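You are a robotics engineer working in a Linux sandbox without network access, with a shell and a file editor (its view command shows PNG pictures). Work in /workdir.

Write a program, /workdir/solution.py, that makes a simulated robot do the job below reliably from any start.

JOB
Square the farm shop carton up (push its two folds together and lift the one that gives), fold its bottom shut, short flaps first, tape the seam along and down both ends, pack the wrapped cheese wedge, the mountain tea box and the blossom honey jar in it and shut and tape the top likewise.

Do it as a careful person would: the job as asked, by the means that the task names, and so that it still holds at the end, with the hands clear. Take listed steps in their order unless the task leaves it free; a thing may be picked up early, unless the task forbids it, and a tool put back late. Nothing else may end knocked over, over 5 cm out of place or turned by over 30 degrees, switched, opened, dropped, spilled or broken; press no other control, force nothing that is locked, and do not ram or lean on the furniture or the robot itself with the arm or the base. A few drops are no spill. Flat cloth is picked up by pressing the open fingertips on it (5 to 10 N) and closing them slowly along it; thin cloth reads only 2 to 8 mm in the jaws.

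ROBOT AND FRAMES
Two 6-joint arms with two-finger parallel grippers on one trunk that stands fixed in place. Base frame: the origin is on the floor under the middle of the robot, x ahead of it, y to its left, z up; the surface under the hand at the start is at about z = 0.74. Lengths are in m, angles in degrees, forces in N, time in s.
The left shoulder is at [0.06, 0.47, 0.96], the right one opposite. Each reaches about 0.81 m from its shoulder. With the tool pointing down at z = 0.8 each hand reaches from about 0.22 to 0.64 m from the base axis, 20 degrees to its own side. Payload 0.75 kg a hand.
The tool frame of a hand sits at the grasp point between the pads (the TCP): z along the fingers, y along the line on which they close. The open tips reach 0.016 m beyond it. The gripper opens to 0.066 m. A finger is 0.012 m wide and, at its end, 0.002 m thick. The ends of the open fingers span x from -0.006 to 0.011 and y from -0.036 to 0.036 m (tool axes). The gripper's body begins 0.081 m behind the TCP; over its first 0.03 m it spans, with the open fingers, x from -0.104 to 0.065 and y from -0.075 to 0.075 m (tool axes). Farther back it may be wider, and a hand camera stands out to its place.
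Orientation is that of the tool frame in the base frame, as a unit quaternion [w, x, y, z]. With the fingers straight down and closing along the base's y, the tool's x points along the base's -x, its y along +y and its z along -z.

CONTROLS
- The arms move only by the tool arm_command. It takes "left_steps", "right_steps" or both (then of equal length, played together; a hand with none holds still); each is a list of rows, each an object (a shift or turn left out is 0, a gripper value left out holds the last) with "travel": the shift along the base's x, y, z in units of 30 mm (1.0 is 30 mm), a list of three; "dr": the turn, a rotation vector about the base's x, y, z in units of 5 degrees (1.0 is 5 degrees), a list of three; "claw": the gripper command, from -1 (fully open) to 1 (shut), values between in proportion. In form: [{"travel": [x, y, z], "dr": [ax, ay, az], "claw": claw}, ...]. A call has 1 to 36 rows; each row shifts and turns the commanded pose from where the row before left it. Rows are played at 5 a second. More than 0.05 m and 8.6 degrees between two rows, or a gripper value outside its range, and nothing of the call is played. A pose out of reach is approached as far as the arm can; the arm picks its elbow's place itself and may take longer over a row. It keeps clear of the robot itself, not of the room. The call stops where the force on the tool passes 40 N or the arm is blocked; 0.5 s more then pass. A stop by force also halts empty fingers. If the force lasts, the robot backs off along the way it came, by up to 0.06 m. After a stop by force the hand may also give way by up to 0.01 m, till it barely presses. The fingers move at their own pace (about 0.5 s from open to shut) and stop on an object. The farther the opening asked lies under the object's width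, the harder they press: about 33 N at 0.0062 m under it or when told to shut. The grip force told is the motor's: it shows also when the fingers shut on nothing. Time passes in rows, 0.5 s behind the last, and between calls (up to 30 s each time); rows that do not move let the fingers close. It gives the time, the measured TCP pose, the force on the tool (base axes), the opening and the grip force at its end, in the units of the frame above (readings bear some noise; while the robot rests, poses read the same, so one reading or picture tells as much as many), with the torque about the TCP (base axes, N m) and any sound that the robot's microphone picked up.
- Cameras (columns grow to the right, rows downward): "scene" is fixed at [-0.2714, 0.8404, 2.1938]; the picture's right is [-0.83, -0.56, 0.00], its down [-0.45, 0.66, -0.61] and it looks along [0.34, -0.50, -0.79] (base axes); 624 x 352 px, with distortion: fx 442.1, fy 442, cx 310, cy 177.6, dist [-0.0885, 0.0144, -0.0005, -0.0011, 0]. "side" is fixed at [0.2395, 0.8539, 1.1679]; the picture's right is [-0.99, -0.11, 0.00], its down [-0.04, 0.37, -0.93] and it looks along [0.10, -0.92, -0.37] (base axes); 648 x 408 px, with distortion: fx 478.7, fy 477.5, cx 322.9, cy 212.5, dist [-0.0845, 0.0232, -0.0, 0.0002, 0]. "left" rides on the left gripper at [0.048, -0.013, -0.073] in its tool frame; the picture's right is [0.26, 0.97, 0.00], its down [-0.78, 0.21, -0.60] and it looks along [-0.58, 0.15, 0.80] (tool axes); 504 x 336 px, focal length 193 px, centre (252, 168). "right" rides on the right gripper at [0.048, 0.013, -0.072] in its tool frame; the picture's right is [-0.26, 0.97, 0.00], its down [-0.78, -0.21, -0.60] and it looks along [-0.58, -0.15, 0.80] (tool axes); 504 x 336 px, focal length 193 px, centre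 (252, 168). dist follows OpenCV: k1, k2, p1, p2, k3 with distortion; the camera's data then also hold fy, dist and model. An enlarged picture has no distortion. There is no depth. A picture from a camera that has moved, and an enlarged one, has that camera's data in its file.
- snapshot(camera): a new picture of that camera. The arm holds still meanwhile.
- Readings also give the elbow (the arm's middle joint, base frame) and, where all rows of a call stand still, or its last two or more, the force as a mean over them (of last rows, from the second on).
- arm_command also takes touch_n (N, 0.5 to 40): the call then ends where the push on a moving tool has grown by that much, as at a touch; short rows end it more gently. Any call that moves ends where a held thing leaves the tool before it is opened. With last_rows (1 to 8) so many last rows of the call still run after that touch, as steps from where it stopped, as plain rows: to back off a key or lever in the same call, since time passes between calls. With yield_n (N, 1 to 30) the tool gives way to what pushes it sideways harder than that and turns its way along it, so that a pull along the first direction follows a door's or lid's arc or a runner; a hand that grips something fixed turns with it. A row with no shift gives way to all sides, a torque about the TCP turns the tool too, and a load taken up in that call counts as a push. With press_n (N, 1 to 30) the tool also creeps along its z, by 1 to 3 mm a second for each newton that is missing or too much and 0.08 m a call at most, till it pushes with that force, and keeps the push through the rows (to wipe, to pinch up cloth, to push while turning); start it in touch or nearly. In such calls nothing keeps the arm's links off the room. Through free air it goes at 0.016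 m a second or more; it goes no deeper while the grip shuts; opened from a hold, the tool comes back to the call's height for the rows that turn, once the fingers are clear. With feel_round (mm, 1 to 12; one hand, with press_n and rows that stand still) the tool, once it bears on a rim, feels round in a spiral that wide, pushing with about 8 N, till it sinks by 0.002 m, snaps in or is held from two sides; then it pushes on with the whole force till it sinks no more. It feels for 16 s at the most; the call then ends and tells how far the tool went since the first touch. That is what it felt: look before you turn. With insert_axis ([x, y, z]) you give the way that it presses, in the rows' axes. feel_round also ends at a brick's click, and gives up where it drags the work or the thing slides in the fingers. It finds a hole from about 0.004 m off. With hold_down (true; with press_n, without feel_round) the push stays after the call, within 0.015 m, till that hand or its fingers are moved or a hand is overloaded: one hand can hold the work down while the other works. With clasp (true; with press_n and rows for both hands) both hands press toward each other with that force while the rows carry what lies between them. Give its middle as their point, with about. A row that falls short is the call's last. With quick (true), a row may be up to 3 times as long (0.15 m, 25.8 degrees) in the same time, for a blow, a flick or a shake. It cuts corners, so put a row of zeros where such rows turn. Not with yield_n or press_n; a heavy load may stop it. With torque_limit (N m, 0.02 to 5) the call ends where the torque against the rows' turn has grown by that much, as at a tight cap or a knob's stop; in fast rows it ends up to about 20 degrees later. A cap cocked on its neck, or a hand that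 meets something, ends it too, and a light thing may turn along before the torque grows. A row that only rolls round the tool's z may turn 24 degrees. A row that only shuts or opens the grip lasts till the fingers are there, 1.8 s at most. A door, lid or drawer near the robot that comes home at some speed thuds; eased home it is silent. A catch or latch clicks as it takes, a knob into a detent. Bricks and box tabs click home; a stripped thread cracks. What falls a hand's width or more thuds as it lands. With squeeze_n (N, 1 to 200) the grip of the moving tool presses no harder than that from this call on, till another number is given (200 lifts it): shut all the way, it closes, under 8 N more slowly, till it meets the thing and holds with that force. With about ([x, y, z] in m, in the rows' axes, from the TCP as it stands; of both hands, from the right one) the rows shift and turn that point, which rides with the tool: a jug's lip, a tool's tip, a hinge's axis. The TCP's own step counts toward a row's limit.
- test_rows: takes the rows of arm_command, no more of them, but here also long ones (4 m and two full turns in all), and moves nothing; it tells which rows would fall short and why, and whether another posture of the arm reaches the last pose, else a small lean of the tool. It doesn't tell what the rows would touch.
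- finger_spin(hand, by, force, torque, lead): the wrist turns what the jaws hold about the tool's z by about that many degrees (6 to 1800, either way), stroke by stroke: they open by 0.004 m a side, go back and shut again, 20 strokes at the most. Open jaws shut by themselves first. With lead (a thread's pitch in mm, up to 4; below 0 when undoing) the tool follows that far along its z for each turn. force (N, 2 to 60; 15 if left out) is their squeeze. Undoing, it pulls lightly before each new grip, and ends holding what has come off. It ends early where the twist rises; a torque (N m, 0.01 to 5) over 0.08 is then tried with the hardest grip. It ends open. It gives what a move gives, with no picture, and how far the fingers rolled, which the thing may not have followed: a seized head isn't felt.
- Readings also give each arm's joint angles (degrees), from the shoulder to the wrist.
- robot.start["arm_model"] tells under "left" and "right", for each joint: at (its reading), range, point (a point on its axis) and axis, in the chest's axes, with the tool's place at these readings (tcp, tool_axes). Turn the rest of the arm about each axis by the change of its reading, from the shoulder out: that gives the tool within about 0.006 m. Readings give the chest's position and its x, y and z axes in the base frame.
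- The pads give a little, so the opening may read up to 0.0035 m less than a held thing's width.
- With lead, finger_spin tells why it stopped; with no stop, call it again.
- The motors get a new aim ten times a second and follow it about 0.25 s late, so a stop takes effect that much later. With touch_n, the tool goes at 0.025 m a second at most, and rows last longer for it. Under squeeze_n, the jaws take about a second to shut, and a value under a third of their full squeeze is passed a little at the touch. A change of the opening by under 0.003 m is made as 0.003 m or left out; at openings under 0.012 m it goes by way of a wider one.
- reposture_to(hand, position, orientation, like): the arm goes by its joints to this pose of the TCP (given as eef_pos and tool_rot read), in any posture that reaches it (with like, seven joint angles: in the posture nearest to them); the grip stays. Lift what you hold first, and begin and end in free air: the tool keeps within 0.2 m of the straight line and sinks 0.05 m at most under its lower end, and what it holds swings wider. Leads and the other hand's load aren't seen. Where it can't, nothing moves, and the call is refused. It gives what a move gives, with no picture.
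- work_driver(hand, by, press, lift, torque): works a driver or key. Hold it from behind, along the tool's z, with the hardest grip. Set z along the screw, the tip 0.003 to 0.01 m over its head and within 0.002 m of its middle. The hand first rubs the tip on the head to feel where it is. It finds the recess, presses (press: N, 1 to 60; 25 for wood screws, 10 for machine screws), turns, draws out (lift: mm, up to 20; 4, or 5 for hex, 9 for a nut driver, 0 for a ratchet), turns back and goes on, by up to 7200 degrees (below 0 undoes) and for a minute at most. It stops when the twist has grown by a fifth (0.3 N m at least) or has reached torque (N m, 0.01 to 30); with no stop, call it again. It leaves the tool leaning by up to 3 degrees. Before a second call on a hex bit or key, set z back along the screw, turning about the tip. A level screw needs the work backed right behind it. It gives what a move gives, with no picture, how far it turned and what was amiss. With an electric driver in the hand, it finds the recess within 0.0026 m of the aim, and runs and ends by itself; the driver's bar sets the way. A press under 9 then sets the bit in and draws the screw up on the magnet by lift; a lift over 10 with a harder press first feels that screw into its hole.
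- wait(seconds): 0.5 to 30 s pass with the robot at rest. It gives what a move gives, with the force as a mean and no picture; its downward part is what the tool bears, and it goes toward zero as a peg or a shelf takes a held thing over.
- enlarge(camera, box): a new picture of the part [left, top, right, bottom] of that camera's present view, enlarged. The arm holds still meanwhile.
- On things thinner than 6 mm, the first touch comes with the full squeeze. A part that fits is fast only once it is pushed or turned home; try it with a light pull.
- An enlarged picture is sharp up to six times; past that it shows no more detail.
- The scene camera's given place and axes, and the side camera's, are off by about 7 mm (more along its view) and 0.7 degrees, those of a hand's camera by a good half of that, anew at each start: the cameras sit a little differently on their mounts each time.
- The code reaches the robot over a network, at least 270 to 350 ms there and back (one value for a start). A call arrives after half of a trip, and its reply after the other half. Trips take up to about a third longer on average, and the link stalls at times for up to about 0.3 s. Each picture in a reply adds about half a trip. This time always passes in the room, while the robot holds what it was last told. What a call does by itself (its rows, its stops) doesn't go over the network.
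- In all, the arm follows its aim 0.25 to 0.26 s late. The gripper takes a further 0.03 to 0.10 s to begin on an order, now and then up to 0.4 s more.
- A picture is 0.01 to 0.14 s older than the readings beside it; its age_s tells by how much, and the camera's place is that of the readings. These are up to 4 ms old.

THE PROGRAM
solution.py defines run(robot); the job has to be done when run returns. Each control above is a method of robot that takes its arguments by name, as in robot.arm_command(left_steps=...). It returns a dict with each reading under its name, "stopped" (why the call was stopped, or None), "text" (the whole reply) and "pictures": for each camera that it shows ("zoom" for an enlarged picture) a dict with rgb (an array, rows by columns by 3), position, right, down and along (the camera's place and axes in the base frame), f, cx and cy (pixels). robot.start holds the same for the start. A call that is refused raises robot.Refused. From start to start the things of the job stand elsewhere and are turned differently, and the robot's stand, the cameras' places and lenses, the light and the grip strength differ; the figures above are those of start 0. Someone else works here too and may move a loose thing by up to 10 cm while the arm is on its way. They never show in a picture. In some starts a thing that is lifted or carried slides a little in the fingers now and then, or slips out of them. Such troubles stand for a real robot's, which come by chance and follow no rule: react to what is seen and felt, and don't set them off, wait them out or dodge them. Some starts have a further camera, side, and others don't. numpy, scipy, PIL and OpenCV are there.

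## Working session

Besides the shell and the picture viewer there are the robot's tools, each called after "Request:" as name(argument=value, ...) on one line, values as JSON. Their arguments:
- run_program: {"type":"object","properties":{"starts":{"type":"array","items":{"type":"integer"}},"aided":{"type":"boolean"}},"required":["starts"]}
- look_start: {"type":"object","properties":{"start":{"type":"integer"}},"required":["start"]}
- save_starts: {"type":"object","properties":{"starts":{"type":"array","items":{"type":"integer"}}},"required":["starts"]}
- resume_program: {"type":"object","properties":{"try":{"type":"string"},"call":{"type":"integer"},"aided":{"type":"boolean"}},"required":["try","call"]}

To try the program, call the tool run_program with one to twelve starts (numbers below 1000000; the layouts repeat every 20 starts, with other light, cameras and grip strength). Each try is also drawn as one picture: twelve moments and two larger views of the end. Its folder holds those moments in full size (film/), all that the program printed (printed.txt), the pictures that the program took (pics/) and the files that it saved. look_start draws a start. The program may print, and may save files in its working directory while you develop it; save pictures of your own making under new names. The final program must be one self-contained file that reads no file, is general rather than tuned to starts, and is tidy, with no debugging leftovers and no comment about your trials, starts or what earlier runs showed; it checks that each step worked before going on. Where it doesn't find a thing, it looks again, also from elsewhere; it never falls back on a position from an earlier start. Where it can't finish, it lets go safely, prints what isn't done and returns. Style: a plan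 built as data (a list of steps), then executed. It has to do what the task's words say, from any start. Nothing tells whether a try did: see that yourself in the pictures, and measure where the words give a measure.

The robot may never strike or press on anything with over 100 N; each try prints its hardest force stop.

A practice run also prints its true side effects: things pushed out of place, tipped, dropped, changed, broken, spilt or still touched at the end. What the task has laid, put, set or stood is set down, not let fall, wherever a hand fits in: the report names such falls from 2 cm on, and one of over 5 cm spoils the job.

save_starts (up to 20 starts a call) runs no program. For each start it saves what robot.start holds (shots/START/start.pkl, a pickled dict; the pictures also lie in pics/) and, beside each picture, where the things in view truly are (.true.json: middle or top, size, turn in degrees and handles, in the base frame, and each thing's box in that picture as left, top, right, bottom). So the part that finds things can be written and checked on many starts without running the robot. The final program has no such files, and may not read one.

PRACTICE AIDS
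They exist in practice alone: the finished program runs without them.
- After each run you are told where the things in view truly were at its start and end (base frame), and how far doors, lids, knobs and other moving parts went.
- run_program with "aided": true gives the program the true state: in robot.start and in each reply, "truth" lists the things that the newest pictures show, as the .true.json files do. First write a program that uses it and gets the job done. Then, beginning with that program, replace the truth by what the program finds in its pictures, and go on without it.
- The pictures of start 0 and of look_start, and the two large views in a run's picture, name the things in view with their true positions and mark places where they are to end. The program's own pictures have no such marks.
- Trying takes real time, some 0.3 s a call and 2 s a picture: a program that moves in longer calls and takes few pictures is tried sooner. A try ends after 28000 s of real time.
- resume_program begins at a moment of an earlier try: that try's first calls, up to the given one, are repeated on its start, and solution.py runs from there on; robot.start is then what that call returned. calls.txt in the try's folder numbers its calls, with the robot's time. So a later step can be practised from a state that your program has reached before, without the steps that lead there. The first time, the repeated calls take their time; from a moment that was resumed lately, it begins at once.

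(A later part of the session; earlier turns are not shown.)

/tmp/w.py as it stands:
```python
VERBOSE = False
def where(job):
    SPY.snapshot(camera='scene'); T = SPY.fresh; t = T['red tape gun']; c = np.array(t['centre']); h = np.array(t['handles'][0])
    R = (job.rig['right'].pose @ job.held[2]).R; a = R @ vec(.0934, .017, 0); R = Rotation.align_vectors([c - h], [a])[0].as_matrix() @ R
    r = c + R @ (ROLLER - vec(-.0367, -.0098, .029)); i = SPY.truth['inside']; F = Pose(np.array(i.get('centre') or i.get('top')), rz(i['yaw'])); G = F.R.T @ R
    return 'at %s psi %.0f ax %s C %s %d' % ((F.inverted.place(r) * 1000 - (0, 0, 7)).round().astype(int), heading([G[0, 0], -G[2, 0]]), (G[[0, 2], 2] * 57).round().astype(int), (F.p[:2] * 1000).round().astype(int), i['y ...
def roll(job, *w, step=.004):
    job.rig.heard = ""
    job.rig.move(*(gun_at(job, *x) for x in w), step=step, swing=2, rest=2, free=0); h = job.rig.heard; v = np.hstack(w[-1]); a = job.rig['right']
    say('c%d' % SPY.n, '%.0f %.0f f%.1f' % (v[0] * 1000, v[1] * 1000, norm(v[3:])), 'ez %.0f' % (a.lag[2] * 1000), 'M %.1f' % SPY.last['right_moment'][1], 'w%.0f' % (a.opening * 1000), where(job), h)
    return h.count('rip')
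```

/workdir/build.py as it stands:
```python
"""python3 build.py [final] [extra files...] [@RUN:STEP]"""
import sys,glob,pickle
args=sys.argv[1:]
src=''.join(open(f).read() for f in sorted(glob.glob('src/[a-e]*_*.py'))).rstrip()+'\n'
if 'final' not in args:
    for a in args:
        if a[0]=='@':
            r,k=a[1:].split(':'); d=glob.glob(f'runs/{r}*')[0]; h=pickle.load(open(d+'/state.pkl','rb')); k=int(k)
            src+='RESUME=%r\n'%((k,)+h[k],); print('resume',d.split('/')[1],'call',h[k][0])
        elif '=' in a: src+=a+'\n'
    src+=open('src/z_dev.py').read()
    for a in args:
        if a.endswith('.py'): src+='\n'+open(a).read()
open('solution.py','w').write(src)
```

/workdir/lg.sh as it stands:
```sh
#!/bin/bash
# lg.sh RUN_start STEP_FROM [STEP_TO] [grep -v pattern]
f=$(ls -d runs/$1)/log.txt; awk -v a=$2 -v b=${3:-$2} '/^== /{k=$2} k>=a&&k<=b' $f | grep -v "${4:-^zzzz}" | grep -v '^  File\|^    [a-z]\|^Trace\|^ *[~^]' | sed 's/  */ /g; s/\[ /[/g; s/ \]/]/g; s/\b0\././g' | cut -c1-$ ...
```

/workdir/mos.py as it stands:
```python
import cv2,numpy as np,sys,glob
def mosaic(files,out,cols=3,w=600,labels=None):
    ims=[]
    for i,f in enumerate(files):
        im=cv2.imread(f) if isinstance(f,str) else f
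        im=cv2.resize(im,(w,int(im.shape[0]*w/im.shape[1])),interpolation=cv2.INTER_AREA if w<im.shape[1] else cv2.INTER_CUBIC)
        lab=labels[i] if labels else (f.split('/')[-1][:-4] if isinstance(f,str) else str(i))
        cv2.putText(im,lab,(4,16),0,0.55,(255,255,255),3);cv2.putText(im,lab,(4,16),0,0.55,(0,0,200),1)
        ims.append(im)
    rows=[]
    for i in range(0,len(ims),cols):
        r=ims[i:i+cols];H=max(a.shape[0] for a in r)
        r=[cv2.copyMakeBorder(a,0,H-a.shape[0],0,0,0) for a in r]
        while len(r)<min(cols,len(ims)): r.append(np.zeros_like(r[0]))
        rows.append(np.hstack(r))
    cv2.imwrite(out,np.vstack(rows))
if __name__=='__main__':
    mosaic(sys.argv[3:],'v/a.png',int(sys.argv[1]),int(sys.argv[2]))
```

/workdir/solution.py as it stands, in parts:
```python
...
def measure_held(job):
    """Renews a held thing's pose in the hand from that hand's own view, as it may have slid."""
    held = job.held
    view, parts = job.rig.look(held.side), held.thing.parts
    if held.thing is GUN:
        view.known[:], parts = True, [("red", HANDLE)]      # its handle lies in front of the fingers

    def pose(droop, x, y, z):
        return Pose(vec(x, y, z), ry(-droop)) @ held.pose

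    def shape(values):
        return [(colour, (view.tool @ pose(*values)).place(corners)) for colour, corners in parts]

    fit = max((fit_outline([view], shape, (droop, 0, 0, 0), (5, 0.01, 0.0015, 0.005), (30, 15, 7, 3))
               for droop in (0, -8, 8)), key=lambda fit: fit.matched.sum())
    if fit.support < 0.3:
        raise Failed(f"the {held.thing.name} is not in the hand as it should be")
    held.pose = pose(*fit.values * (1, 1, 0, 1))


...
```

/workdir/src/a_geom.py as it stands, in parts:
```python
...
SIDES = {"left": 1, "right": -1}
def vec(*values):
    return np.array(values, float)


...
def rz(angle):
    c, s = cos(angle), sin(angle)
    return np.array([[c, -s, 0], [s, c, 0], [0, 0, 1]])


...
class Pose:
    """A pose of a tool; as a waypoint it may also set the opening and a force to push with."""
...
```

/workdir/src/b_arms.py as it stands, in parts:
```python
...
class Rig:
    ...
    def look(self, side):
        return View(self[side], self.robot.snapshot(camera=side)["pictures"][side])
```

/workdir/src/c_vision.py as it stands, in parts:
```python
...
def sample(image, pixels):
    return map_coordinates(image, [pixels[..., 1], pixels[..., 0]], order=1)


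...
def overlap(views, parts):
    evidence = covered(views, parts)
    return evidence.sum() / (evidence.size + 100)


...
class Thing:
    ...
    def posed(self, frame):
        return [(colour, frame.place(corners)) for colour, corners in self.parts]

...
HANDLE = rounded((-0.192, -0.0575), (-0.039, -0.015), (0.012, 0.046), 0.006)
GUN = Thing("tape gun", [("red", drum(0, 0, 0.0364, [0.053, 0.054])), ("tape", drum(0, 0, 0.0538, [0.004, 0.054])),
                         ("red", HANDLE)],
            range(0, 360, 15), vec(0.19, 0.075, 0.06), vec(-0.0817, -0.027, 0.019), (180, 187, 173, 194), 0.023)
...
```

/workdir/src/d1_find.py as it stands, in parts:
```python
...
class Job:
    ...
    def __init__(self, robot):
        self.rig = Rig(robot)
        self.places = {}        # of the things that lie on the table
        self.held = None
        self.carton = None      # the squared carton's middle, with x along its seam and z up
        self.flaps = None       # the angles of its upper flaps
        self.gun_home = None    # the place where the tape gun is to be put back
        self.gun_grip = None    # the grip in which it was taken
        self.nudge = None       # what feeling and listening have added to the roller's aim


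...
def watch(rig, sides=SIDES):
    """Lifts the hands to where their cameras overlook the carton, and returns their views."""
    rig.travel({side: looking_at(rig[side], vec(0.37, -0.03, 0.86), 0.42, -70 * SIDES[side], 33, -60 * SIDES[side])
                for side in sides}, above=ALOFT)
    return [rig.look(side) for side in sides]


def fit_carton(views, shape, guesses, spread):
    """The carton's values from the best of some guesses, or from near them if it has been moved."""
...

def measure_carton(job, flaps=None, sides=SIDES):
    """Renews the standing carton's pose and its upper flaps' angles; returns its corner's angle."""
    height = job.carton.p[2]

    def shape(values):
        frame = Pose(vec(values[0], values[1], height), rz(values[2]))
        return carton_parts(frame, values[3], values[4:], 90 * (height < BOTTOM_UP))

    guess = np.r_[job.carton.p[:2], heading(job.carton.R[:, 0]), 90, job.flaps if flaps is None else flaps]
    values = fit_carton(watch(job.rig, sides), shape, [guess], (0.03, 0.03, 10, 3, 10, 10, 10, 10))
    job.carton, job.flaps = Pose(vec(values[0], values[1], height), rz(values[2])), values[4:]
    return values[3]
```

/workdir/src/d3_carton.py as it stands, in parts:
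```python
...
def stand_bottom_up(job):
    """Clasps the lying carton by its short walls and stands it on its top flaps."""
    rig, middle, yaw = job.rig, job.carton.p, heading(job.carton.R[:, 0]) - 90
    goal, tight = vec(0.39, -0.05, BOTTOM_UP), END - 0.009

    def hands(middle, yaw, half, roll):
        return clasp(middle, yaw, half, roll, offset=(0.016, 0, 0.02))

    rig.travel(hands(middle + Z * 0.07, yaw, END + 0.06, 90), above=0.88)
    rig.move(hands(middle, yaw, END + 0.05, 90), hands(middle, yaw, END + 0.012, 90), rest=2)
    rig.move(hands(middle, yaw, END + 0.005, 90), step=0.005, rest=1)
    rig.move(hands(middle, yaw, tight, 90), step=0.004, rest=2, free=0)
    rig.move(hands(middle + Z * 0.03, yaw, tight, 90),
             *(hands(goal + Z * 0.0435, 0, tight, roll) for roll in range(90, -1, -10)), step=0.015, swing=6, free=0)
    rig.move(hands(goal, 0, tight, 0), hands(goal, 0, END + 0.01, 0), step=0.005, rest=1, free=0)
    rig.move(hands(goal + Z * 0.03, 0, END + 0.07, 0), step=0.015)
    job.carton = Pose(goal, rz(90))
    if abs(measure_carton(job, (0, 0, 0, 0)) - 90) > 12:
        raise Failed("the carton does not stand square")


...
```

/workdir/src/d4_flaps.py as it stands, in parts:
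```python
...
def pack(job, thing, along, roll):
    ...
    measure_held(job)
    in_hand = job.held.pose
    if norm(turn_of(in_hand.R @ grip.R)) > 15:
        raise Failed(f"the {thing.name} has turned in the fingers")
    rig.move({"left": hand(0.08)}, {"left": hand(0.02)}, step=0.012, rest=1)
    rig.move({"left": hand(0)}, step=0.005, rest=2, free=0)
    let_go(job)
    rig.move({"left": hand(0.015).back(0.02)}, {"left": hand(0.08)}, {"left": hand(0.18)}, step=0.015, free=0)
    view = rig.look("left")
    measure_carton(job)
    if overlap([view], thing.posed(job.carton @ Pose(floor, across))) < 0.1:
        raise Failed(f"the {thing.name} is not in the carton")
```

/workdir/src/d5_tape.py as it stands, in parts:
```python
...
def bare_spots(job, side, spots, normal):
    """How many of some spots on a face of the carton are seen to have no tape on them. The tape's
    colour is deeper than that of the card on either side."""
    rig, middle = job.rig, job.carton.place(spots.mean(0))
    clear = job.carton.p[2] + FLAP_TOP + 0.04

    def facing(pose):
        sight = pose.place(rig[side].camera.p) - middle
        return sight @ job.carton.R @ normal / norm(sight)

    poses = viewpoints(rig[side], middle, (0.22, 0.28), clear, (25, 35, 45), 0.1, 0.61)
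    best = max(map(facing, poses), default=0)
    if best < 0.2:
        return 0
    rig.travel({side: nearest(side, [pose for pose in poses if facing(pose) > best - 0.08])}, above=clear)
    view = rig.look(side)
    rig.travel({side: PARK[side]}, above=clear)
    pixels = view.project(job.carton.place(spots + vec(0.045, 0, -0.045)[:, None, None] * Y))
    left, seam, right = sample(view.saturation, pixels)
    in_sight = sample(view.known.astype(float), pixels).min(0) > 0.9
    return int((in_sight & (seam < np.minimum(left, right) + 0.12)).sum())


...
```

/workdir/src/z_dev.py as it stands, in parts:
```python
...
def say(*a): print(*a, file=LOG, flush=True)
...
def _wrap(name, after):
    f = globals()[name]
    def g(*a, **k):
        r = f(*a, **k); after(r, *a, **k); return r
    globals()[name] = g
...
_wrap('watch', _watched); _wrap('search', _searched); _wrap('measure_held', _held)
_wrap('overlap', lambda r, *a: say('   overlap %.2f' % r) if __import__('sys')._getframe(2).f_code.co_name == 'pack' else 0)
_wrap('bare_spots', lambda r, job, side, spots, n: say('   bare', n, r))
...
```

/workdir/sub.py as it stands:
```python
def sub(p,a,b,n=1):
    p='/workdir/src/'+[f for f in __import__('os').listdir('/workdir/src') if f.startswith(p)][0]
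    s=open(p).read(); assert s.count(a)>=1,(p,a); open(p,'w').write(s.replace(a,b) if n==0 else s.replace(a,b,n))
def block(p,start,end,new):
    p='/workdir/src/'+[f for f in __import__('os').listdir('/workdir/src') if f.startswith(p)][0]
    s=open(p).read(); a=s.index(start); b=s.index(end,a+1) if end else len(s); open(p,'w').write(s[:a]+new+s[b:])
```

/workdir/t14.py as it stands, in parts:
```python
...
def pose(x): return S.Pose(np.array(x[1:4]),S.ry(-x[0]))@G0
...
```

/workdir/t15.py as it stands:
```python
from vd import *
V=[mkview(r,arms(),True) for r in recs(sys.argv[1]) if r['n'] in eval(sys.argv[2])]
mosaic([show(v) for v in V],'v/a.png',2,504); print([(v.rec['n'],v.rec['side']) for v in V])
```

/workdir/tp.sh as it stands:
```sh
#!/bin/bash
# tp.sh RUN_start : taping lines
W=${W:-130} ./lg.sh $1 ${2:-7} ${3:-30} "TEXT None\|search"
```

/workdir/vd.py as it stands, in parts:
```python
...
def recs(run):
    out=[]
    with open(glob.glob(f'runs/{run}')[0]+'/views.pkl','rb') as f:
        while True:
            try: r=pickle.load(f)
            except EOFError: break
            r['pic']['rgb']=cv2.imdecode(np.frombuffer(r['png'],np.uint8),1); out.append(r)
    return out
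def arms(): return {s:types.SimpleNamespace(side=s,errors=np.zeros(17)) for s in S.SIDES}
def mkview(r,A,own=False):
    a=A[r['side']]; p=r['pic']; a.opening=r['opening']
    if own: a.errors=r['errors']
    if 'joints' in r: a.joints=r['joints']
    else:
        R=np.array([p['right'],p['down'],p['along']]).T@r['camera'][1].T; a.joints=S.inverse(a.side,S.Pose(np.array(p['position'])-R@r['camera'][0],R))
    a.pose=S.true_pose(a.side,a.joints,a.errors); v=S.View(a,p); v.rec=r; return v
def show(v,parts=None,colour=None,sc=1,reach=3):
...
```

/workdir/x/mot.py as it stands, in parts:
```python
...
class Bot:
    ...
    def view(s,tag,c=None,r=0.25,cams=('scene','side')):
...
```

View /workdir/v/a.png

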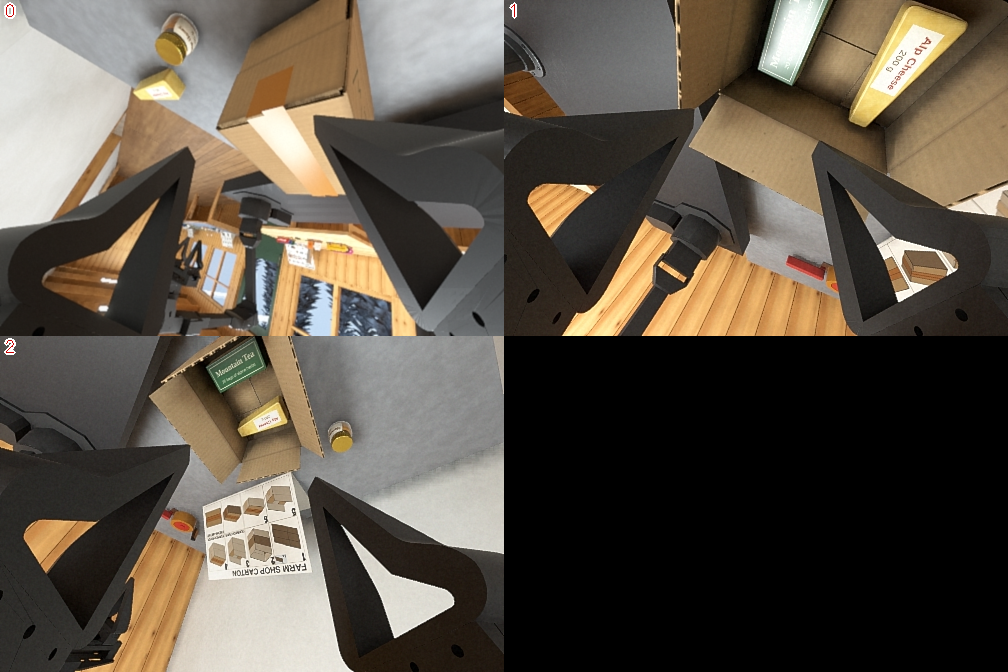

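```bash
cd /workdir; cat > t16.py <<'E'
from vd import *
V=[mkview(r,arms(),True) for r in recs(sys.argv[1]) if r['n'] in eval(sys.argv[2])]
cols=sys.argv[3].split(',')
mosaic([show(v,None,cols[i%len(cols)]) for i,v in enumerate(V)],'v/a.png',2,504); print([(v.rec['n'],v.rec['side']) for v in V])
E
python3 t16.py 074_start8 "[319,338]" yellow,green
```

```text
[(319, 'left'), (338, 'left')]
```

View /workdir/v/a.png

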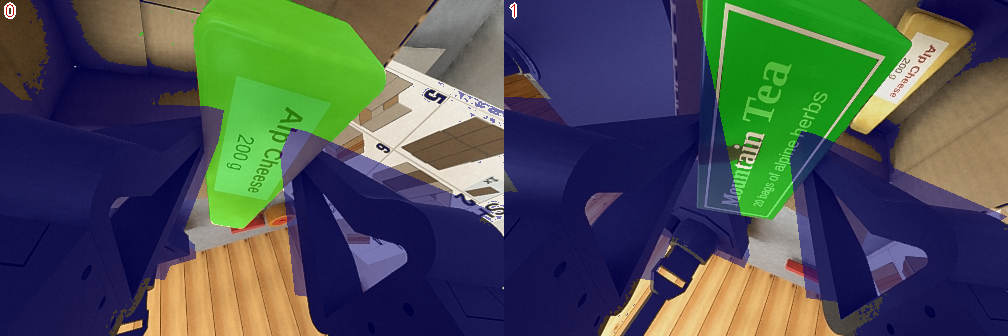

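```bash
cd /workdir; python3 - <<'E'
from sub import *
sub('d2','''    view, parts = job.rig.look(held.side), held.thing.parts
    if held.thing is GUN:
        view.known[:], parts = True, [("red", HANDLE)]      # its handle lies in front of the fingers
''','''    view, parts = job.rig.look(held.side), [("red", HANDLE)] if held.thing is GUN else held.thing.parts
    view.known[:] = True                # it lies in front of the fingers
''')
sub('d2','''    held.pose = pose(*fit.values * (1, 1, 0, 1))
''','''    droop, x, _, z = fit.values
    held.pose = pose(droop, x, 0, z if held.thing is GUN else np.clip(z / 2, -0.002, 0.008))
''')
sub('d1','''def measure_carton(job, flaps=None, sides=SIDES):
    """Renews the standing carton's pose and its upper flaps' angles; returns its corner's angle."""''','''def measure_carton(job, flaps=None, sides=SIDES):
    """Renews the standing carton's pose, its corner's angle and its upper flaps' angles; returns
    the views that they were taken from."""''')
sub('d1','''    values = fit_carton(watch(job.rig, sides), shape, [guess], (0.03, 0.03, 10, 3, 10, 10, 10, 10))
    job.carton, job.flaps = Pose(vec(values[0], values[1], height), rz(values[2])), values[4:]
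    return values[3]''','''    views = watch(job.rig, sides)
    x, y, yaw, job.corner, *job.flaps = fit_carton(views, shape, [guess], (0.03, 0.03, 10, 3, 10, 10, 10, 10))
    job.carton = Pose(vec(x, y, height), rz(yaw))
    return views''')
sub('d1','''        self.flaps = None ''','''        self.corner = None      # the angle between its walls
        self.flaps = None ''')
sub('d3','''    if abs(measure_carton(job, (0, 0, 0, 0)) - 90) > 12:''','''    measure_carton(job, (0, 0, 0, 0))
    if abs(job.corner - 90) > 12:''')
sub('d4','''    view = rig.look("left")
    measure_carton(job)
    if overlap([view], thing.posed(job.carton @ Pose(floor, across))) < 0.1:
''','''    views = [rig.look("left"), *measure_carton(job)]
    if max(overlap([view], thing.posed(job.carton @ Pose(floor, across))) for view in views) < -0.4:
''')
sub('d5','''    in_sight = sample(view.known.astype(float), pixels).min(0) > 0.9
''','''    values = sample(view.value, pixels)
    in_sight = (sample(view.known.astype(float), pixels).min(0) > 0.9) & (values[1] < 1.1 * values[::2].max(0))
''')
sub('d5','''colour is deeper than that of the card on either side."""''','''colour is deeper than that of the card on either side, or else it glares."""''')
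sub('z_',"_wrap('overlap', lambda r, *a: say('   overlap %.2f' % r) if __import__('sys')._getframe(2).f_code.co_name == 'pack' else 0)","_wrap('overlap', lambda r, *a: say('   overlap %.2f' % r) if __import__('sys')._getframe(3).f_code.co_name == 'pack' else 0)")
E
python3 build.py x/w.py HALT=1 @074_start8:17
```

```text
resume 074_start8 call 327
```

Request:
resume_program(try="074_start8", call=327, aided=true)

```text
start 8: the program ran to its end; ended at 1473 s after 236 calls; force stops 0; side effects: none; picture: runs/075_start8/film.png
truly, at the start (base frame, m): farm shop carton middle [0.356, -0.258, 0.742], turned -128.0 degrees; wrapped cheese wedge middle [0.397, 0.005, 0.76], turned 82.0 degrees; farm shop carton inside top [0.321, -0.231, 0.818], turned -128.0 degrees; mountain tea box middle [0.523, 0.071, 0.76], turned -74.0 degrees; blossom honey jar middle [0.296, -0.066, 0.771], turned 18.0 degrees; farm shop carton back wall middle [0.264, -0.376, 0.751], turned to 178.0 degrees (shut 90.0, open 0.0); farm shop carton back top flap middle [0.334, -0.431, 0.751], turned to 0.0 degrees (shut 90.0, open 0.0); farm shop carton back bottom flap middle [0.194, -0.322, 0.751], turned to 0.0 degrees (shut 90.0, open 0.0); farm shop carton left bottom flap middle [0.311, -0.178, 0.748], turned to 0.0 degrees (shut 90.0, open 0.0); farm shop carton left wall middle [0.378, -0.23, 0.748], turned to 2.0 degrees (shut 90.0, open 0.0); farm shop carton front top flap middle [0.426, -0.313, 0.742], turned to 0.0 degrees (shut 90.0, open 0.0); farm shop carton front bottom flap middle [0.286, -0.203, 0.742], turned to 0.0 degrees (shut 90.0, open 0.0); farm shop carton left top flap middle [0.445, -0.282, 0.748], turned to 0.0 degrees (shut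 90.0, open 0.0); leaflet middle [0.647, -0.309, 0.873], turned -101.0 degrees
truly, at the end (base frame, m): farm shop carton middle [0.345, -0.07, 0.792], turned 167.0 degrees; wrapped cheese wedge middle [0.42, -0.017, 0.767], turned -101.0 degrees; mountain tea box middle [0.299, 0.015, 0.767], turned 80.0 degrees; blossom honey jar middle [0.362, 0.0, 0.775], turned -125.0 degrees; red tape gun middle [0.48, -0.661, 0.769], turned -5.0 degrees; leaflet middle [0.647, -0.309, 0.873], turned -101.0 degrees; farm shop carton back wall middle [0.386, 0.078, 0.792], turned to 87.6 degrees (shut 90.0, open 0.0); farm shop carton back top flap middle [0.377, 0.041, 0.843], turned to 90.3 degrees (shut 90.0, open 0.0); farm shop carton front top flap middle [0.353, -0.033, 0.843], turned to 90.1 degrees (shut 90.0, open 0.0)
truly, parts that move: farm shop carton back wall turns from 90 (shut) to 0 (open) degrees: 178 at the start, 87.6 to 178 on the way, 87.6 at the end; farm shop carton back top flap turns from 90 (shut) to 0 (open) degrees: 0 at the start, -67.1 to 90.3 on the way, 90.3 at the end; farm shop carton back bottom flap turns from 90 (shut) to 0 (open) degrees: 0 at the start, 0 to 90.5 on the way, 90 at the end; farm shop carton left bottom flap turns from 90 (shut) to 0 (open) degrees: 0 at the start, 0 to 95.4 on the way, 89.7 at the end; farm shop carton left wall turns from 90 (shut) to 0 (open) degrees: 2 at the start, 2 to 92.4 on the way, 92.4 at the end; farm shop carton front top flap turns from 90 (shut) to 0 (open) degrees: 0 at the start, -30 to 90.3 on the way, 90.1 at the end; farm shop carton front bottom flap turns from 90 (shut) to 0 (open) degrees: 0 at the start, 0 to 90.3 on the way, 90 at the end; farm shop carton left top flap turns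 from 90 (shut) to 0 (open) degrees: 0 at the start, -0.1 to 131.9 on the way, 90 at the end
calls 563
```

```bash
cd /workdir; W=150 ./lg.sh 075_start8 17 30 "TEXT None"
```

```text
== 17 pack the tea box (call 327)
 search c329 tea box [.256 .207 91.345] true ([.25, .208, .76], 91.0, 0)
 search c331 tea box [.256 .207 91.317] true ([.25, .208, .76], 91.0, 0)
 HELD c338 tea box [. 4. . 4.] sup .87 err mm [7. -1. -1.]
 TRUE c346 [.356 .003 .792] hd -19.9 Zz 1.00 th 92 bbf=90 btf=-33 fbf=90 ftf=-30 lbf=90 rbf=90
 carton [.36 .003 -19.449 92.139 -30.752 -.406 -33.98 .6] support [.92]
 overlap -.70
 overlap .73
 overlap .31
== 18 pack the honey jar (call 346)
 search c348 honey jar [.57 .089 300.269] true ([.566, .089, .771], -52.0, 0)
 search c350 honey jar [.57 .09 300.147] true ([.566, .089, .771], -52.0, 0)
 HELD c357 honey jar [-1. 1. -. 2.] sup .90 err mm [7. 1. -1.]
 TRUE c365 [.353 .004 .792] hd -18.4 Zz 1.00 th 92 bbf=90 btf=-31 fbf=90 ftf=-30 lbf=90 rbf=90
 carton [.357 .004 -18.079 91.947 -30.591 -.16 -31.069 .358] support [.94]
 overlap -.69
 overlap .63
 overlap .54
== 19 fold the top's short flaps (call 365)
 TRUE c373 [.352 .006 .792] hd -18.8 Zz 1.00 th 92 bbf=90 btf=-31 fbf=90 ftf=-30 lbf=90 ltf=80 rbf=90 rtf=80
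 carton [.357 .006 -18.581 92.175 -30.603 80.058 -31.346 79.426] support [.96]
== 20 fold the top's long flaps (call 373)
 TRUE c387 [.368 .003 .792] hd -14.4 Zz 1.00 th 92 bbf=90 btf=88 fbf=90 ftf=89 lbf=90 ltf=90 rbf=90 rtf=90
 carton [.372 .003 -14.301 91.749 84.674 86.522 87.702 85.544] support [.95]
== 21 take the tape gun (call 387)
 search c390 tape gun [.516 -.653 -5.489] true []
 search c392 tape gun [.516 -.652 -5.394] true []
 search c395 tape gun [.515 -.652 -5.395] true ([.469, -.659, .769], -5.0, 0)
 search c397 tape gun [.515 -.652 -4.46] true ([.469, -.659, .769], -5.0, 0)
== 22 tape the top's far end (call 403)
 HELD c407 tape gun [4. -11. -1. 21.] sup .70 err mm [5. 4. -6.]
c410 125 0 -50 f7.5 e [4 -3 -2] M -1.2 w23 at [126 -1 -49] psi 78 ax [-1 -1] dC [-6 -1] : rip
c412 125 0 -32 f8.2 e [4 -3 -5] M -1.2 w23 at [123 0 -33] psi 79 ax [-1 -1] dC [-7 -2] : rip
c414 125 0 -14 f8.2 e [5 -3 -5] M -1.1 w23 at [125 1 -15] psi 79 ax [-3 -1] dC [-7 -2] : rip
c418 106 0 12 f12.0 e [14 -8 -19] M -.9 w22 at [123 -4 -2] psi 66 ax [2 -5] dC [-7 -2] : rip
c422 99 0 12 f12.0 e [1 0 -5] M -.8 w22 at [100 16 13] psi 66 ax [1 -8] dC [-7 -2] : rip
c426 85 0 12 f10.0 e [2 0 -5] M -.5 w22 at [87 18 13] psi 67 ax [1 -9] dC [-7 -2] 
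c430 85 0 12 f11.5 e [3 -1 -6] M -.8 w22 at [89 19 13] psi 66 ax [3 -9] dC [-7 -2] 
c434 85 -9 12 f11.5 e [3 -2 -5] M -.8 w22 at [86 13 12] psi 67 ax [2 -10] dC [-7 -2] 
c438 85 9 12 f11.5 e [3 -1 -5] M -.8 w22 at [87 32 14] psi 67 ax [1 -11] dC [-7 -2] 
c442 85 -18 12 f11.5 e [3 0 -5] M -.9 w22 at [88 6 13] psi 66 ax [2 -10] dC [-7 -2] : rip
c444 67 -18 12 f11.5 e [7 -3 -5] M -.4 w22 at [74 3 14] psi 66 ax [3 -10] dC [-7 -2] 
c446 48 -18 12 f11.5 e [7 -3 -5] M -.3 w22 at [59 4 13] psi 66 ax [3 -10] dC [-7 -2] : rip
c448 30 -18 12 f11.5 e [7 -1 -5] M -.6 w22 at [38 5 13] psi 66 ax [3 -10] dC [-7 -2] : rip
== 23 tape the top's seam and near end (call 449)
c451 30 -18 12 f10.0 e [5 -2 -5] M -.3 w22 at [38 4 13] psi 65 ax [4 -10] dC [-7 -2] 
c453 11 -18 12 f10.0 e [5 -2 -5] M -.5 w22 at [18 6 14] psi 63 ax [3 -11] dC [-7 -2] : rip
c455 -8 -18 12 f10.0 e [6 -3 -5] M -.5 w22 at [-1 3 13] psi 60 ax [3 -11] dC [-7 -2] : rip
c457 -28 -18 12 f10.0 e [6 -3 -5] M -.5 w22 at [-21 5 14] psi 55 ax [3 -13] dC [-7 -2] : rip
c459 -47 -18 12 f10.0 e [6 -2 -6] M -1.0 w22 at [-41 4 14] psi 50 ax [3 -14] dC [-7 -2] : rip
c461 -66 -18 12 f10.0 e [7 -2 -5] M -.7 w22 at [-59 3 14] psi 46 ax [3 -15] dC [-7 -2] : rip, rip
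c463 -85 -18 12 f10.0 e [5 0 -5] M -.6 w22 at [-79 6 15] psi 41 ax [4 -16] dC [-7 -2] : rip
c468 -94 -18 12 f9.0 e [4 -1 -6] M -.4 w22 at [-89 5 15] psi 38 ax [4 -16] dC [-7 -2] 
c470 -101 -18 12 f9.0 e [4 -1 -6] M -.4 w22 at [-97 7 14] psi 37 ax [4 -16] dC [-7 -2] : rip
c472 -108 -18 12 f9.0 e [5 0 -5] M -.5 w22 at [-105 8 14] psi 36 ax [4 -17] dC [-7 -2] 
c474 -115 -18 12 f9.0 e [6 0 -5] M -.6 w22 at [-111 7 14] psi 35 ax [4 -17] dC [-7 -2] 
c476 -122 -18 12 f9.0 e [3 -4 -14] M .4 w22 at [-131 -1 -6] psi 40 ax [2 -16] dC [-7 -2] 
c479 -125 -18 -28 f7.0 e [14 0 3] M .1 w22 at [-103 2 9] psi 17 ax [18 0] dC [-6 -2] 
c482 -125 -18 -28 f7.0 e [1 -3 0] M 1.1 w22 at [-132 9 -20] psi 23 ax [21 -3] dC [-6 -2] 
c484 -125 -18 -28 f7.0 e [1 -3 0] M 1.1 w22 at [-132 9 -20] psi 23 ax [21 -3] dC [-6 -2] 
c486 -125 -18 -46 f7.0 e [-1 -1 2] M 1.0 w22 at [-131 11 -32] psi 22 ax [21 -2] dC [-6 -2] 
c488 -125 -18 -64 f7.0 e [-2 -1 7] M .4 w22 at [-130 12 -41] psi 20 ax [22 -2] dC [-6 -2] 
c492 -125 -18 -28 f8.0 e [1 -2 0] M 1.2 w22 at [-131 8 -18] psi 22 ax [21 -3] dC [-6 -2] : rip
c494 -125 -18 -46 f8.0 e [0 -1 3] M 1.0 w22 at [-131 10 -30] psi 22 ax [22 -2] dC [-6 -2] 
c496 -125 -18 -64 f8.0 e [-1 -1 7] M .6 w22 at [-131 11 -41] psi 20 ax [22 -2] dC [-5 -2] 
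c500 -125 -27 -28 f8.0 e [1 -3 -1] M 1.2 w22 at [-131 -1 -18] psi 22 ax [21 -3] dC [-5 -2] 
c502 -125 -27 -46 f8.0 e [-1 -2 3] M 1.0 w22 at [-133 0 -31] psi 22 ax [22 -2] dC [-5 -2] 
c504 -125 -27 -64 f8.0 e [-2 -2 8] M .5 w22 at [-131 4 -40] psi 20 ax [22 -2] dC [-5 -3] 
c508 -125 -9 -28 f8.0 e [3 -2 1] M 1.1 w22 at [-130 16 -21] psi 23 ax [20 -2] dC [-5 -3] : rip
c510 -125 -9 -46 f8.0 e [1 -2 3] M 1.1 w22 at [-132 18 -35] psi 23 ax [22 -1] dC [-5 -3] 
c512 -125 -9 -64 f8.0 e [0 -1 8] M .5 w22 at [-130 18 -43] psi 21 ax [21 -1] dC [-5 -3] 
c516 -125 -36 -28 f8.0 e [1 -2 2] M 1.2 w22 at [-131 -10 -16] psi 22 ax [20 -3] dC [-5 -3] : rip
c518 -125 -36 -46 f8.0 e [-1 -1 4] M 1.0 w22 at [-131 -8 -28] psi 21 ax [21 -2] dC [-5 -3] 
c520 -125 -36 -64 f8.0 e [-2 -1 9] M .5 w22 at [-132 -6 -39] psi 20 ax [22 -2] dC [-5 -3] 
c522 -137 -36 -64 f0.0 e [8 1 8] M -.8 w22 at [-132 -6 -37] psi 19 ax [20 -2] dC [-4 -3] : rip
c525 -125 0 -28 f8.0 e [3 -2 1] M 1.1 w23 at [-130 20 -22] psi 24 ax [20 -1] dC [-4 -3] 
c527 -125 0 -46 f8.0 e [1 -2 3] M 1.0 w23 at [-131 20 -36] psi 23 ax [20 0] dC [-4 -3] 
c529 -125 0 -64 f8.0 e [0 -1 8] M .7 w23 at [-131 23 -45] psi 22 ax [20 -1] dC [-4 -3] 
c533 -125 -18 -28 f9.8 e [1 -3 1] M 1.3 w22 at [-131 2 -18] psi 23 ax [20 -2] dC [-4 -3] : rip
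c535 -125 -18 -46 f9.8 e [-1 -2 3] M 1.1 w22 at [-132 5 -30] psi 21 ax [20 -1] dC [-4 -3] : rip
c537 -125 -18 -64 f9.8 e [-2 -2 7] M .7 w22 at [-131 6 -40] psi 20 ax [20 -1] dC [-4 -3] 
c539 -125 -18 -48 f4.0 e [3 -2 -5] M .4 w22 at [-131 9 -45] psi 44 ax [16 -4] dC [-4 -3] : rip, snap, rip, snap, rip, snap
== 24 put the tape gun back (call 543)
== 25 check the tape gun's place (call 552)
 search c554 tape gun [.527 -.654 -4.748] true ([.48, -.661, .769], -5.0, 0)
 search c556 tape gun [.527 -.653 -4.681] true ([.48, -.661, .769], -5.0, 0)
== 26 check the top's tape (call 556)
 TRUE c559 [.365 .004 .792] hd -13.2 Zz 1.00 th 92 bbf=90 btf=90 fbf=90 ftf=90 lbf=90 ltf=90 rtf=90
 carton [.37 .004 -12.744 92.642 82.576 87.8 87.49 83.158] support [.87]
 bare [. . 1.] 1
 FAILED c563 the tape has a gap at the seam ['check_tape:1677']
```

```bash
cd /workdir; python3 t15.py 075_start8 "[558,559,561,562]"
```

```text
[(558, 'left'), (559, 'right'), (562, 'left')]
```

View /workdir/v/a.png

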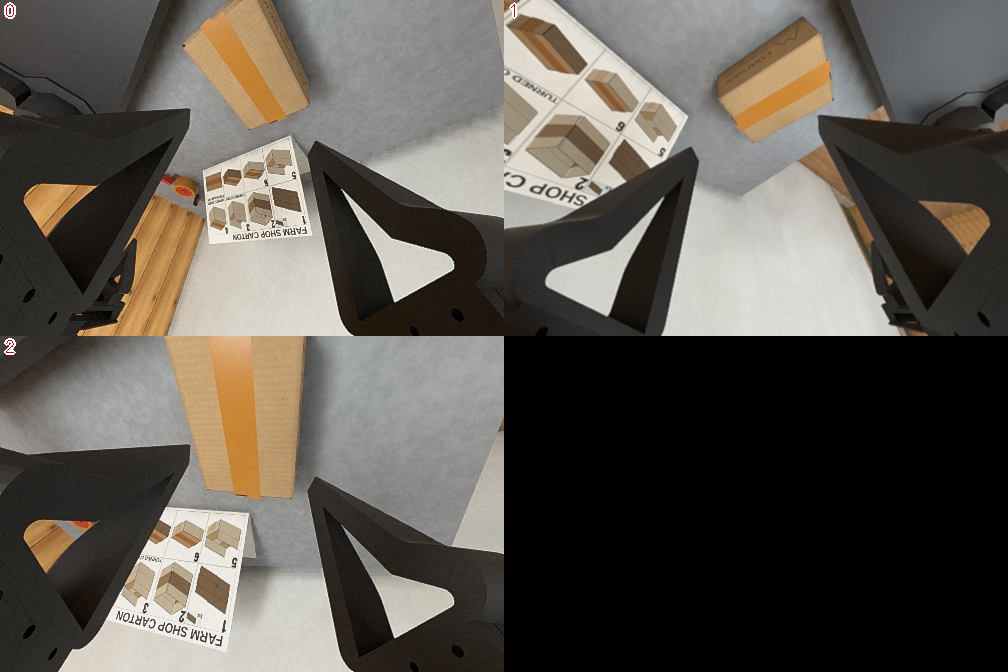

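View /workdir/runs/075_start8/film.png

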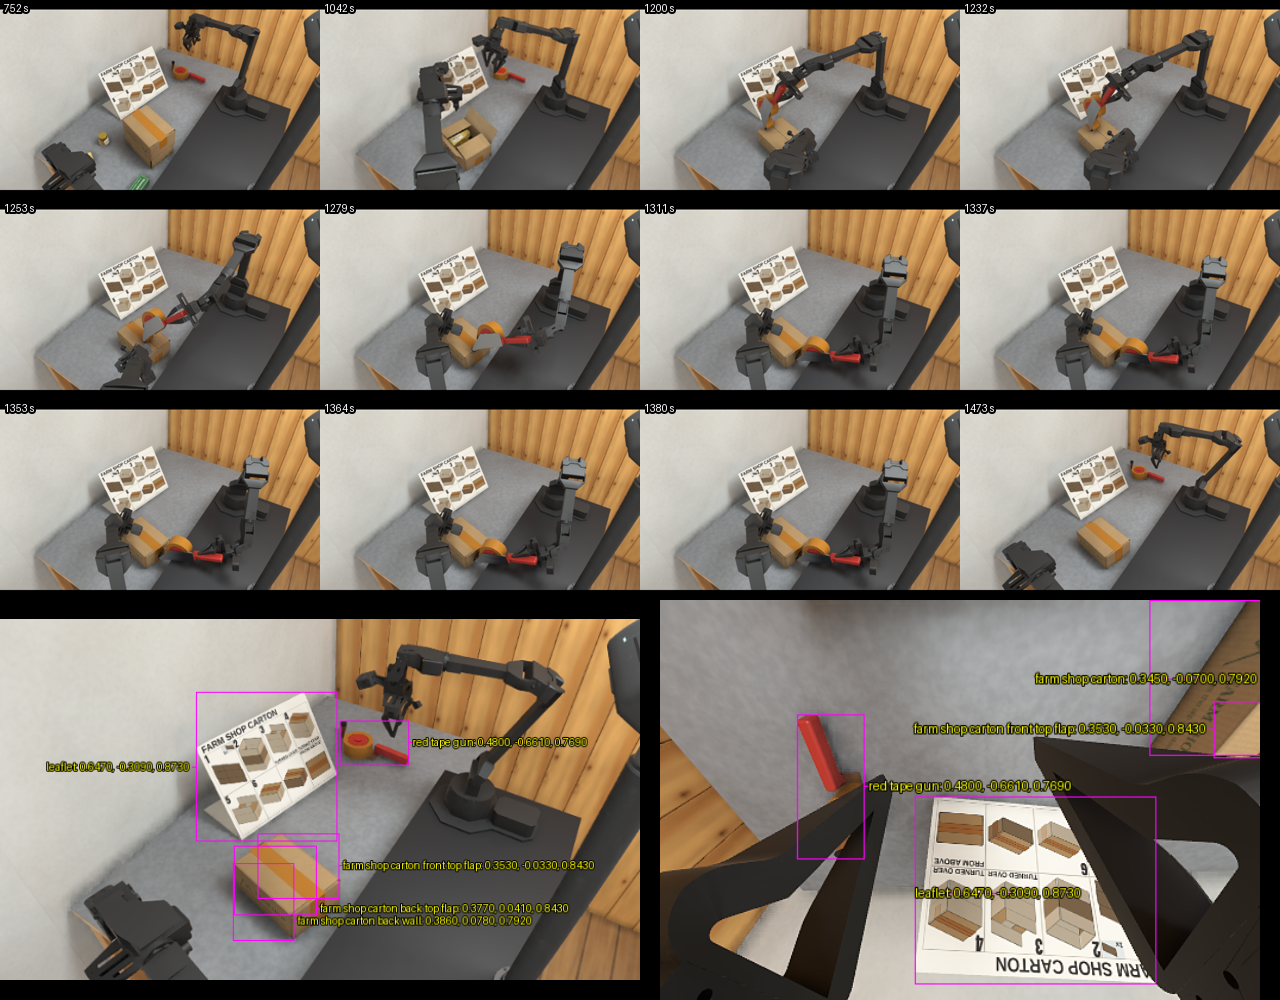

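```bash
cd /workdir; ./tp.sh 072_start8 10 10 | tail -16; cat > x/walls.py <<'E'
_bare = bare_spots
def bare_spots(job, side, spots, n): _bare(job, side, spots, n); return 0
E
python3 build.py x/w.py x/walls.py HALT=1 @075_start8:26
```

```text
c224 -8 0 12 f10.0 e [5 1 -8] M -.4 w22 at [6 6 11] psi 60 ax [3 -4] dC [-12 -10] : rip
c226 -28 0 12 f10.0 e [6 1 -8] M -.4 w22 at [-13 4 12] psi 55 ax [3 -6] dC [-12 -10] : rip
c228 -47 0 12 f10.0 e [4 1 -7] M -.4 w22 at [-33 3 12] psi 50 ax [4 -7] dC [-12 -9] : rip
c230 -66 0 12 f10.0 e [4 1 -9] M -.4 w22 at [-52 3 13] psi 45 ax [3 -9] dC [-12 -9] : rip
c232 -85 0 12 f10.0 e [4 3 -7] M -.3 w22 at [-73 4 13] psi 40 ax [3 -10] dC [-12 -9] : rip, rip
c237 -94 0 12 f9.0 e [3 2 -7] M -.2 w22 at [-84 9 13] psi 38 ax [2 -11] dC [-12 -13] 
c239 -101 0 12 f9.0 e [4 1 -7] M -.2 w22 at [-91 9 13] psi 37 ax [3 -11] dC [-12 -13] : rip
c241 -108 0 12 f9.0 e [3 1 -6] M -.1 w22 at [-99 9 13] psi 36 ax [2 -12] dC [-12 -13] 
c243 -115 0 12 f9.0 e [-5 0 -7] M .1 w22 at [-128 7 -7] psi 42 ax [-1 -14] dC [-12 -13] 
c245 -122 0 12 f9.0 e [0 0 -14] M .2 w22 at [-131 7 -9] psi 41 ax [-1 -13] dC [-12 -13] 
c248 -125 0 -28 f7.0 e [2 0 3] M .8 w22 at [-128 6 -14] psi 13 ax [16 -4] dC [-10 -12] : rip
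c250 -125 0 -28 f7.0 e [1 -1 3] M .7 w22 at [-128 6 -14] psi 13 ax [16 -4] dC [-10 -12] 
c252 -125 0 -46 f7.0 e [1 0 4] M .8 w22 at [-128 6 -30] psi 13 ax [16 -3] dC [-10 -12] : rip
c254 -125 0 -64 f7.0 e [1 -1 4] M .8 w22 at [-129 7 -46] psi 13 ax [15 -4] dC [-10 -12] : rip
c256 -125 0 -48 f4.0 e [4 3 -6] M .4 w22 at [-126 8 -48] psi 44 ax [6 -3] dC [-10 -12] 
c258 -125 0 -48 f4.0 e [2 1 -5] M .4 w22 at [-127 8 -47] psi 51 ax [5 -2] dC [-10 -12] : snap
resume 075_start8 call 556
```

Request:
resume_program(try="075_start8", call=556)

```text
start 8: the program ran to its end; ended at 1499 s after 13 calls; force stops 0; side effects: none; picture: runs/076_start8/film.png
truly, at the start (base frame, m): farm shop carton middle [0.356, -0.258, 0.742], turned -128.0 degrees; wrapped cheese wedge middle [0.397, 0.005, 0.76], turned 82.0 degrees; farm shop carton inside top [0.321, -0.231, 0.818], turned -128.0 degrees; mountain tea box middle [0.523, 0.071, 0.76], turned -74.0 degrees; blossom honey jar middle [0.296, -0.066, 0.771], turned 18.0 degrees; farm shop carton back wall middle [0.264, -0.376, 0.751], turned to 178.0 degrees (shut 90.0, open 0.0); farm shop carton back top flap middle [0.334, -0.431, 0.751], turned to 0.0 degrees (shut 90.0, open 0.0); farm shop carton back bottom flap middle [0.194, -0.322, 0.751], turned to 0.0 degrees (shut 90.0, open 0.0); farm shop carton left bottom flap middle [0.311, -0.178, 0.748], turned to 0.0 degrees (shut 90.0, open 0.0); farm shop carton left wall middle [0.378, -0.23, 0.748], turned to 2.0 degrees (shut 90.0, open 0.0); farm shop carton front top flap middle [0.426, -0.313, 0.742], turned to 0.0 degrees (shut 90.0, open 0.0); farm shop carton front bottom flap middle [0.286, -0.203, 0.742], turned to 0.0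 degrees (shut 90.0, open 0.0); farm shop carton left top flap middle [0.445, -0.282, 0.748], turned to 0.0 degrees (shut 90.0, open 0.0); leaflet middle [0.647, -0.309, 0.873], turned -101.0 degrees
truly, at the end (base frame, m): farm shop carton middle [0.345, -0.07, 0.792], turned 167.0 degrees; mountain tea box middle [0.299, 0.015, 0.767], turned 80.0 degrees; blossom honey jar middle [0.362, 0.0, 0.775], turned -125.0 degrees; red tape gun middle [0.48, -0.661, 0.769], turned -5.0 degrees; leaflet middle [0.647, -0.309, 0.873], turned -101.0 degrees; farm shop carton back wall middle [0.386, 0.078, 0.792], turned to 87.6 degrees (shut 90.0, open 0.0); farm shop carton back top flap middle [0.377, 0.041, 0.843], turned to 90.3 degrees (shut 90.0, open 0.0)
truly, parts that move: farm shop carton back wall turns from 90 (shut) to 0 (open) degrees: 178 at the start, 87.6 to 178 on the way, 87.6 at the end; farm shop carton back top flap turns from 90 (shut) to 0 (open) degrees: 0 at the start, -48.3 to 90.3 on the way, 90.3 at the end; farm shop carton back bottom flap turns from 90 (shut) to 0 (open) degrees: 0 at the start, 0 to 90.4 on the way, 90 at the end; farm shop carton left bottom flap turns from 90 (shut) to 0 (open) degrees: 0 at the start, 0 to 90.1 on the way, 89.7 at the end; farm shop carton left wall turns from 90 (shut) to 0 (open) degrees: 2 at the start, 2 to 92.4 on the way, 92.4 at the end; farm shop carton front top flap turns from 90 (shut) to 0 (open) degrees: 0 at the start, -30 to 90.3 on the way, 90.1 at the end; farm shop carton front bottom flap turns from 90 (shut) to 0 (open) degrees: 0 at the start, 0 to 90.2 on the way, 90 at the end; farm shop carton left top flap turns from 90 (shut) to 0 (open) degrees: 0 at the start, -0.1 to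 131.9 on the way, 90 at the end
The carton is packed and taped.
calls 569
```

```bash
cd /workdir; ./tp.sh 076_start8 26; python3 t15.py 076_start8 "[565,568]"
```

```text
== 26 check the top's tape (call 556)
 TRUE c559 None
 carton [.369 .004 -12.723 92.581 82.137 88.06 85.128 83.638] support [.89]
 bare [. . 1.] 0
 bare [-1. -. -.] 0
 bare [1. . .] 0
[(565, 'left'), (568, 'right')]
```

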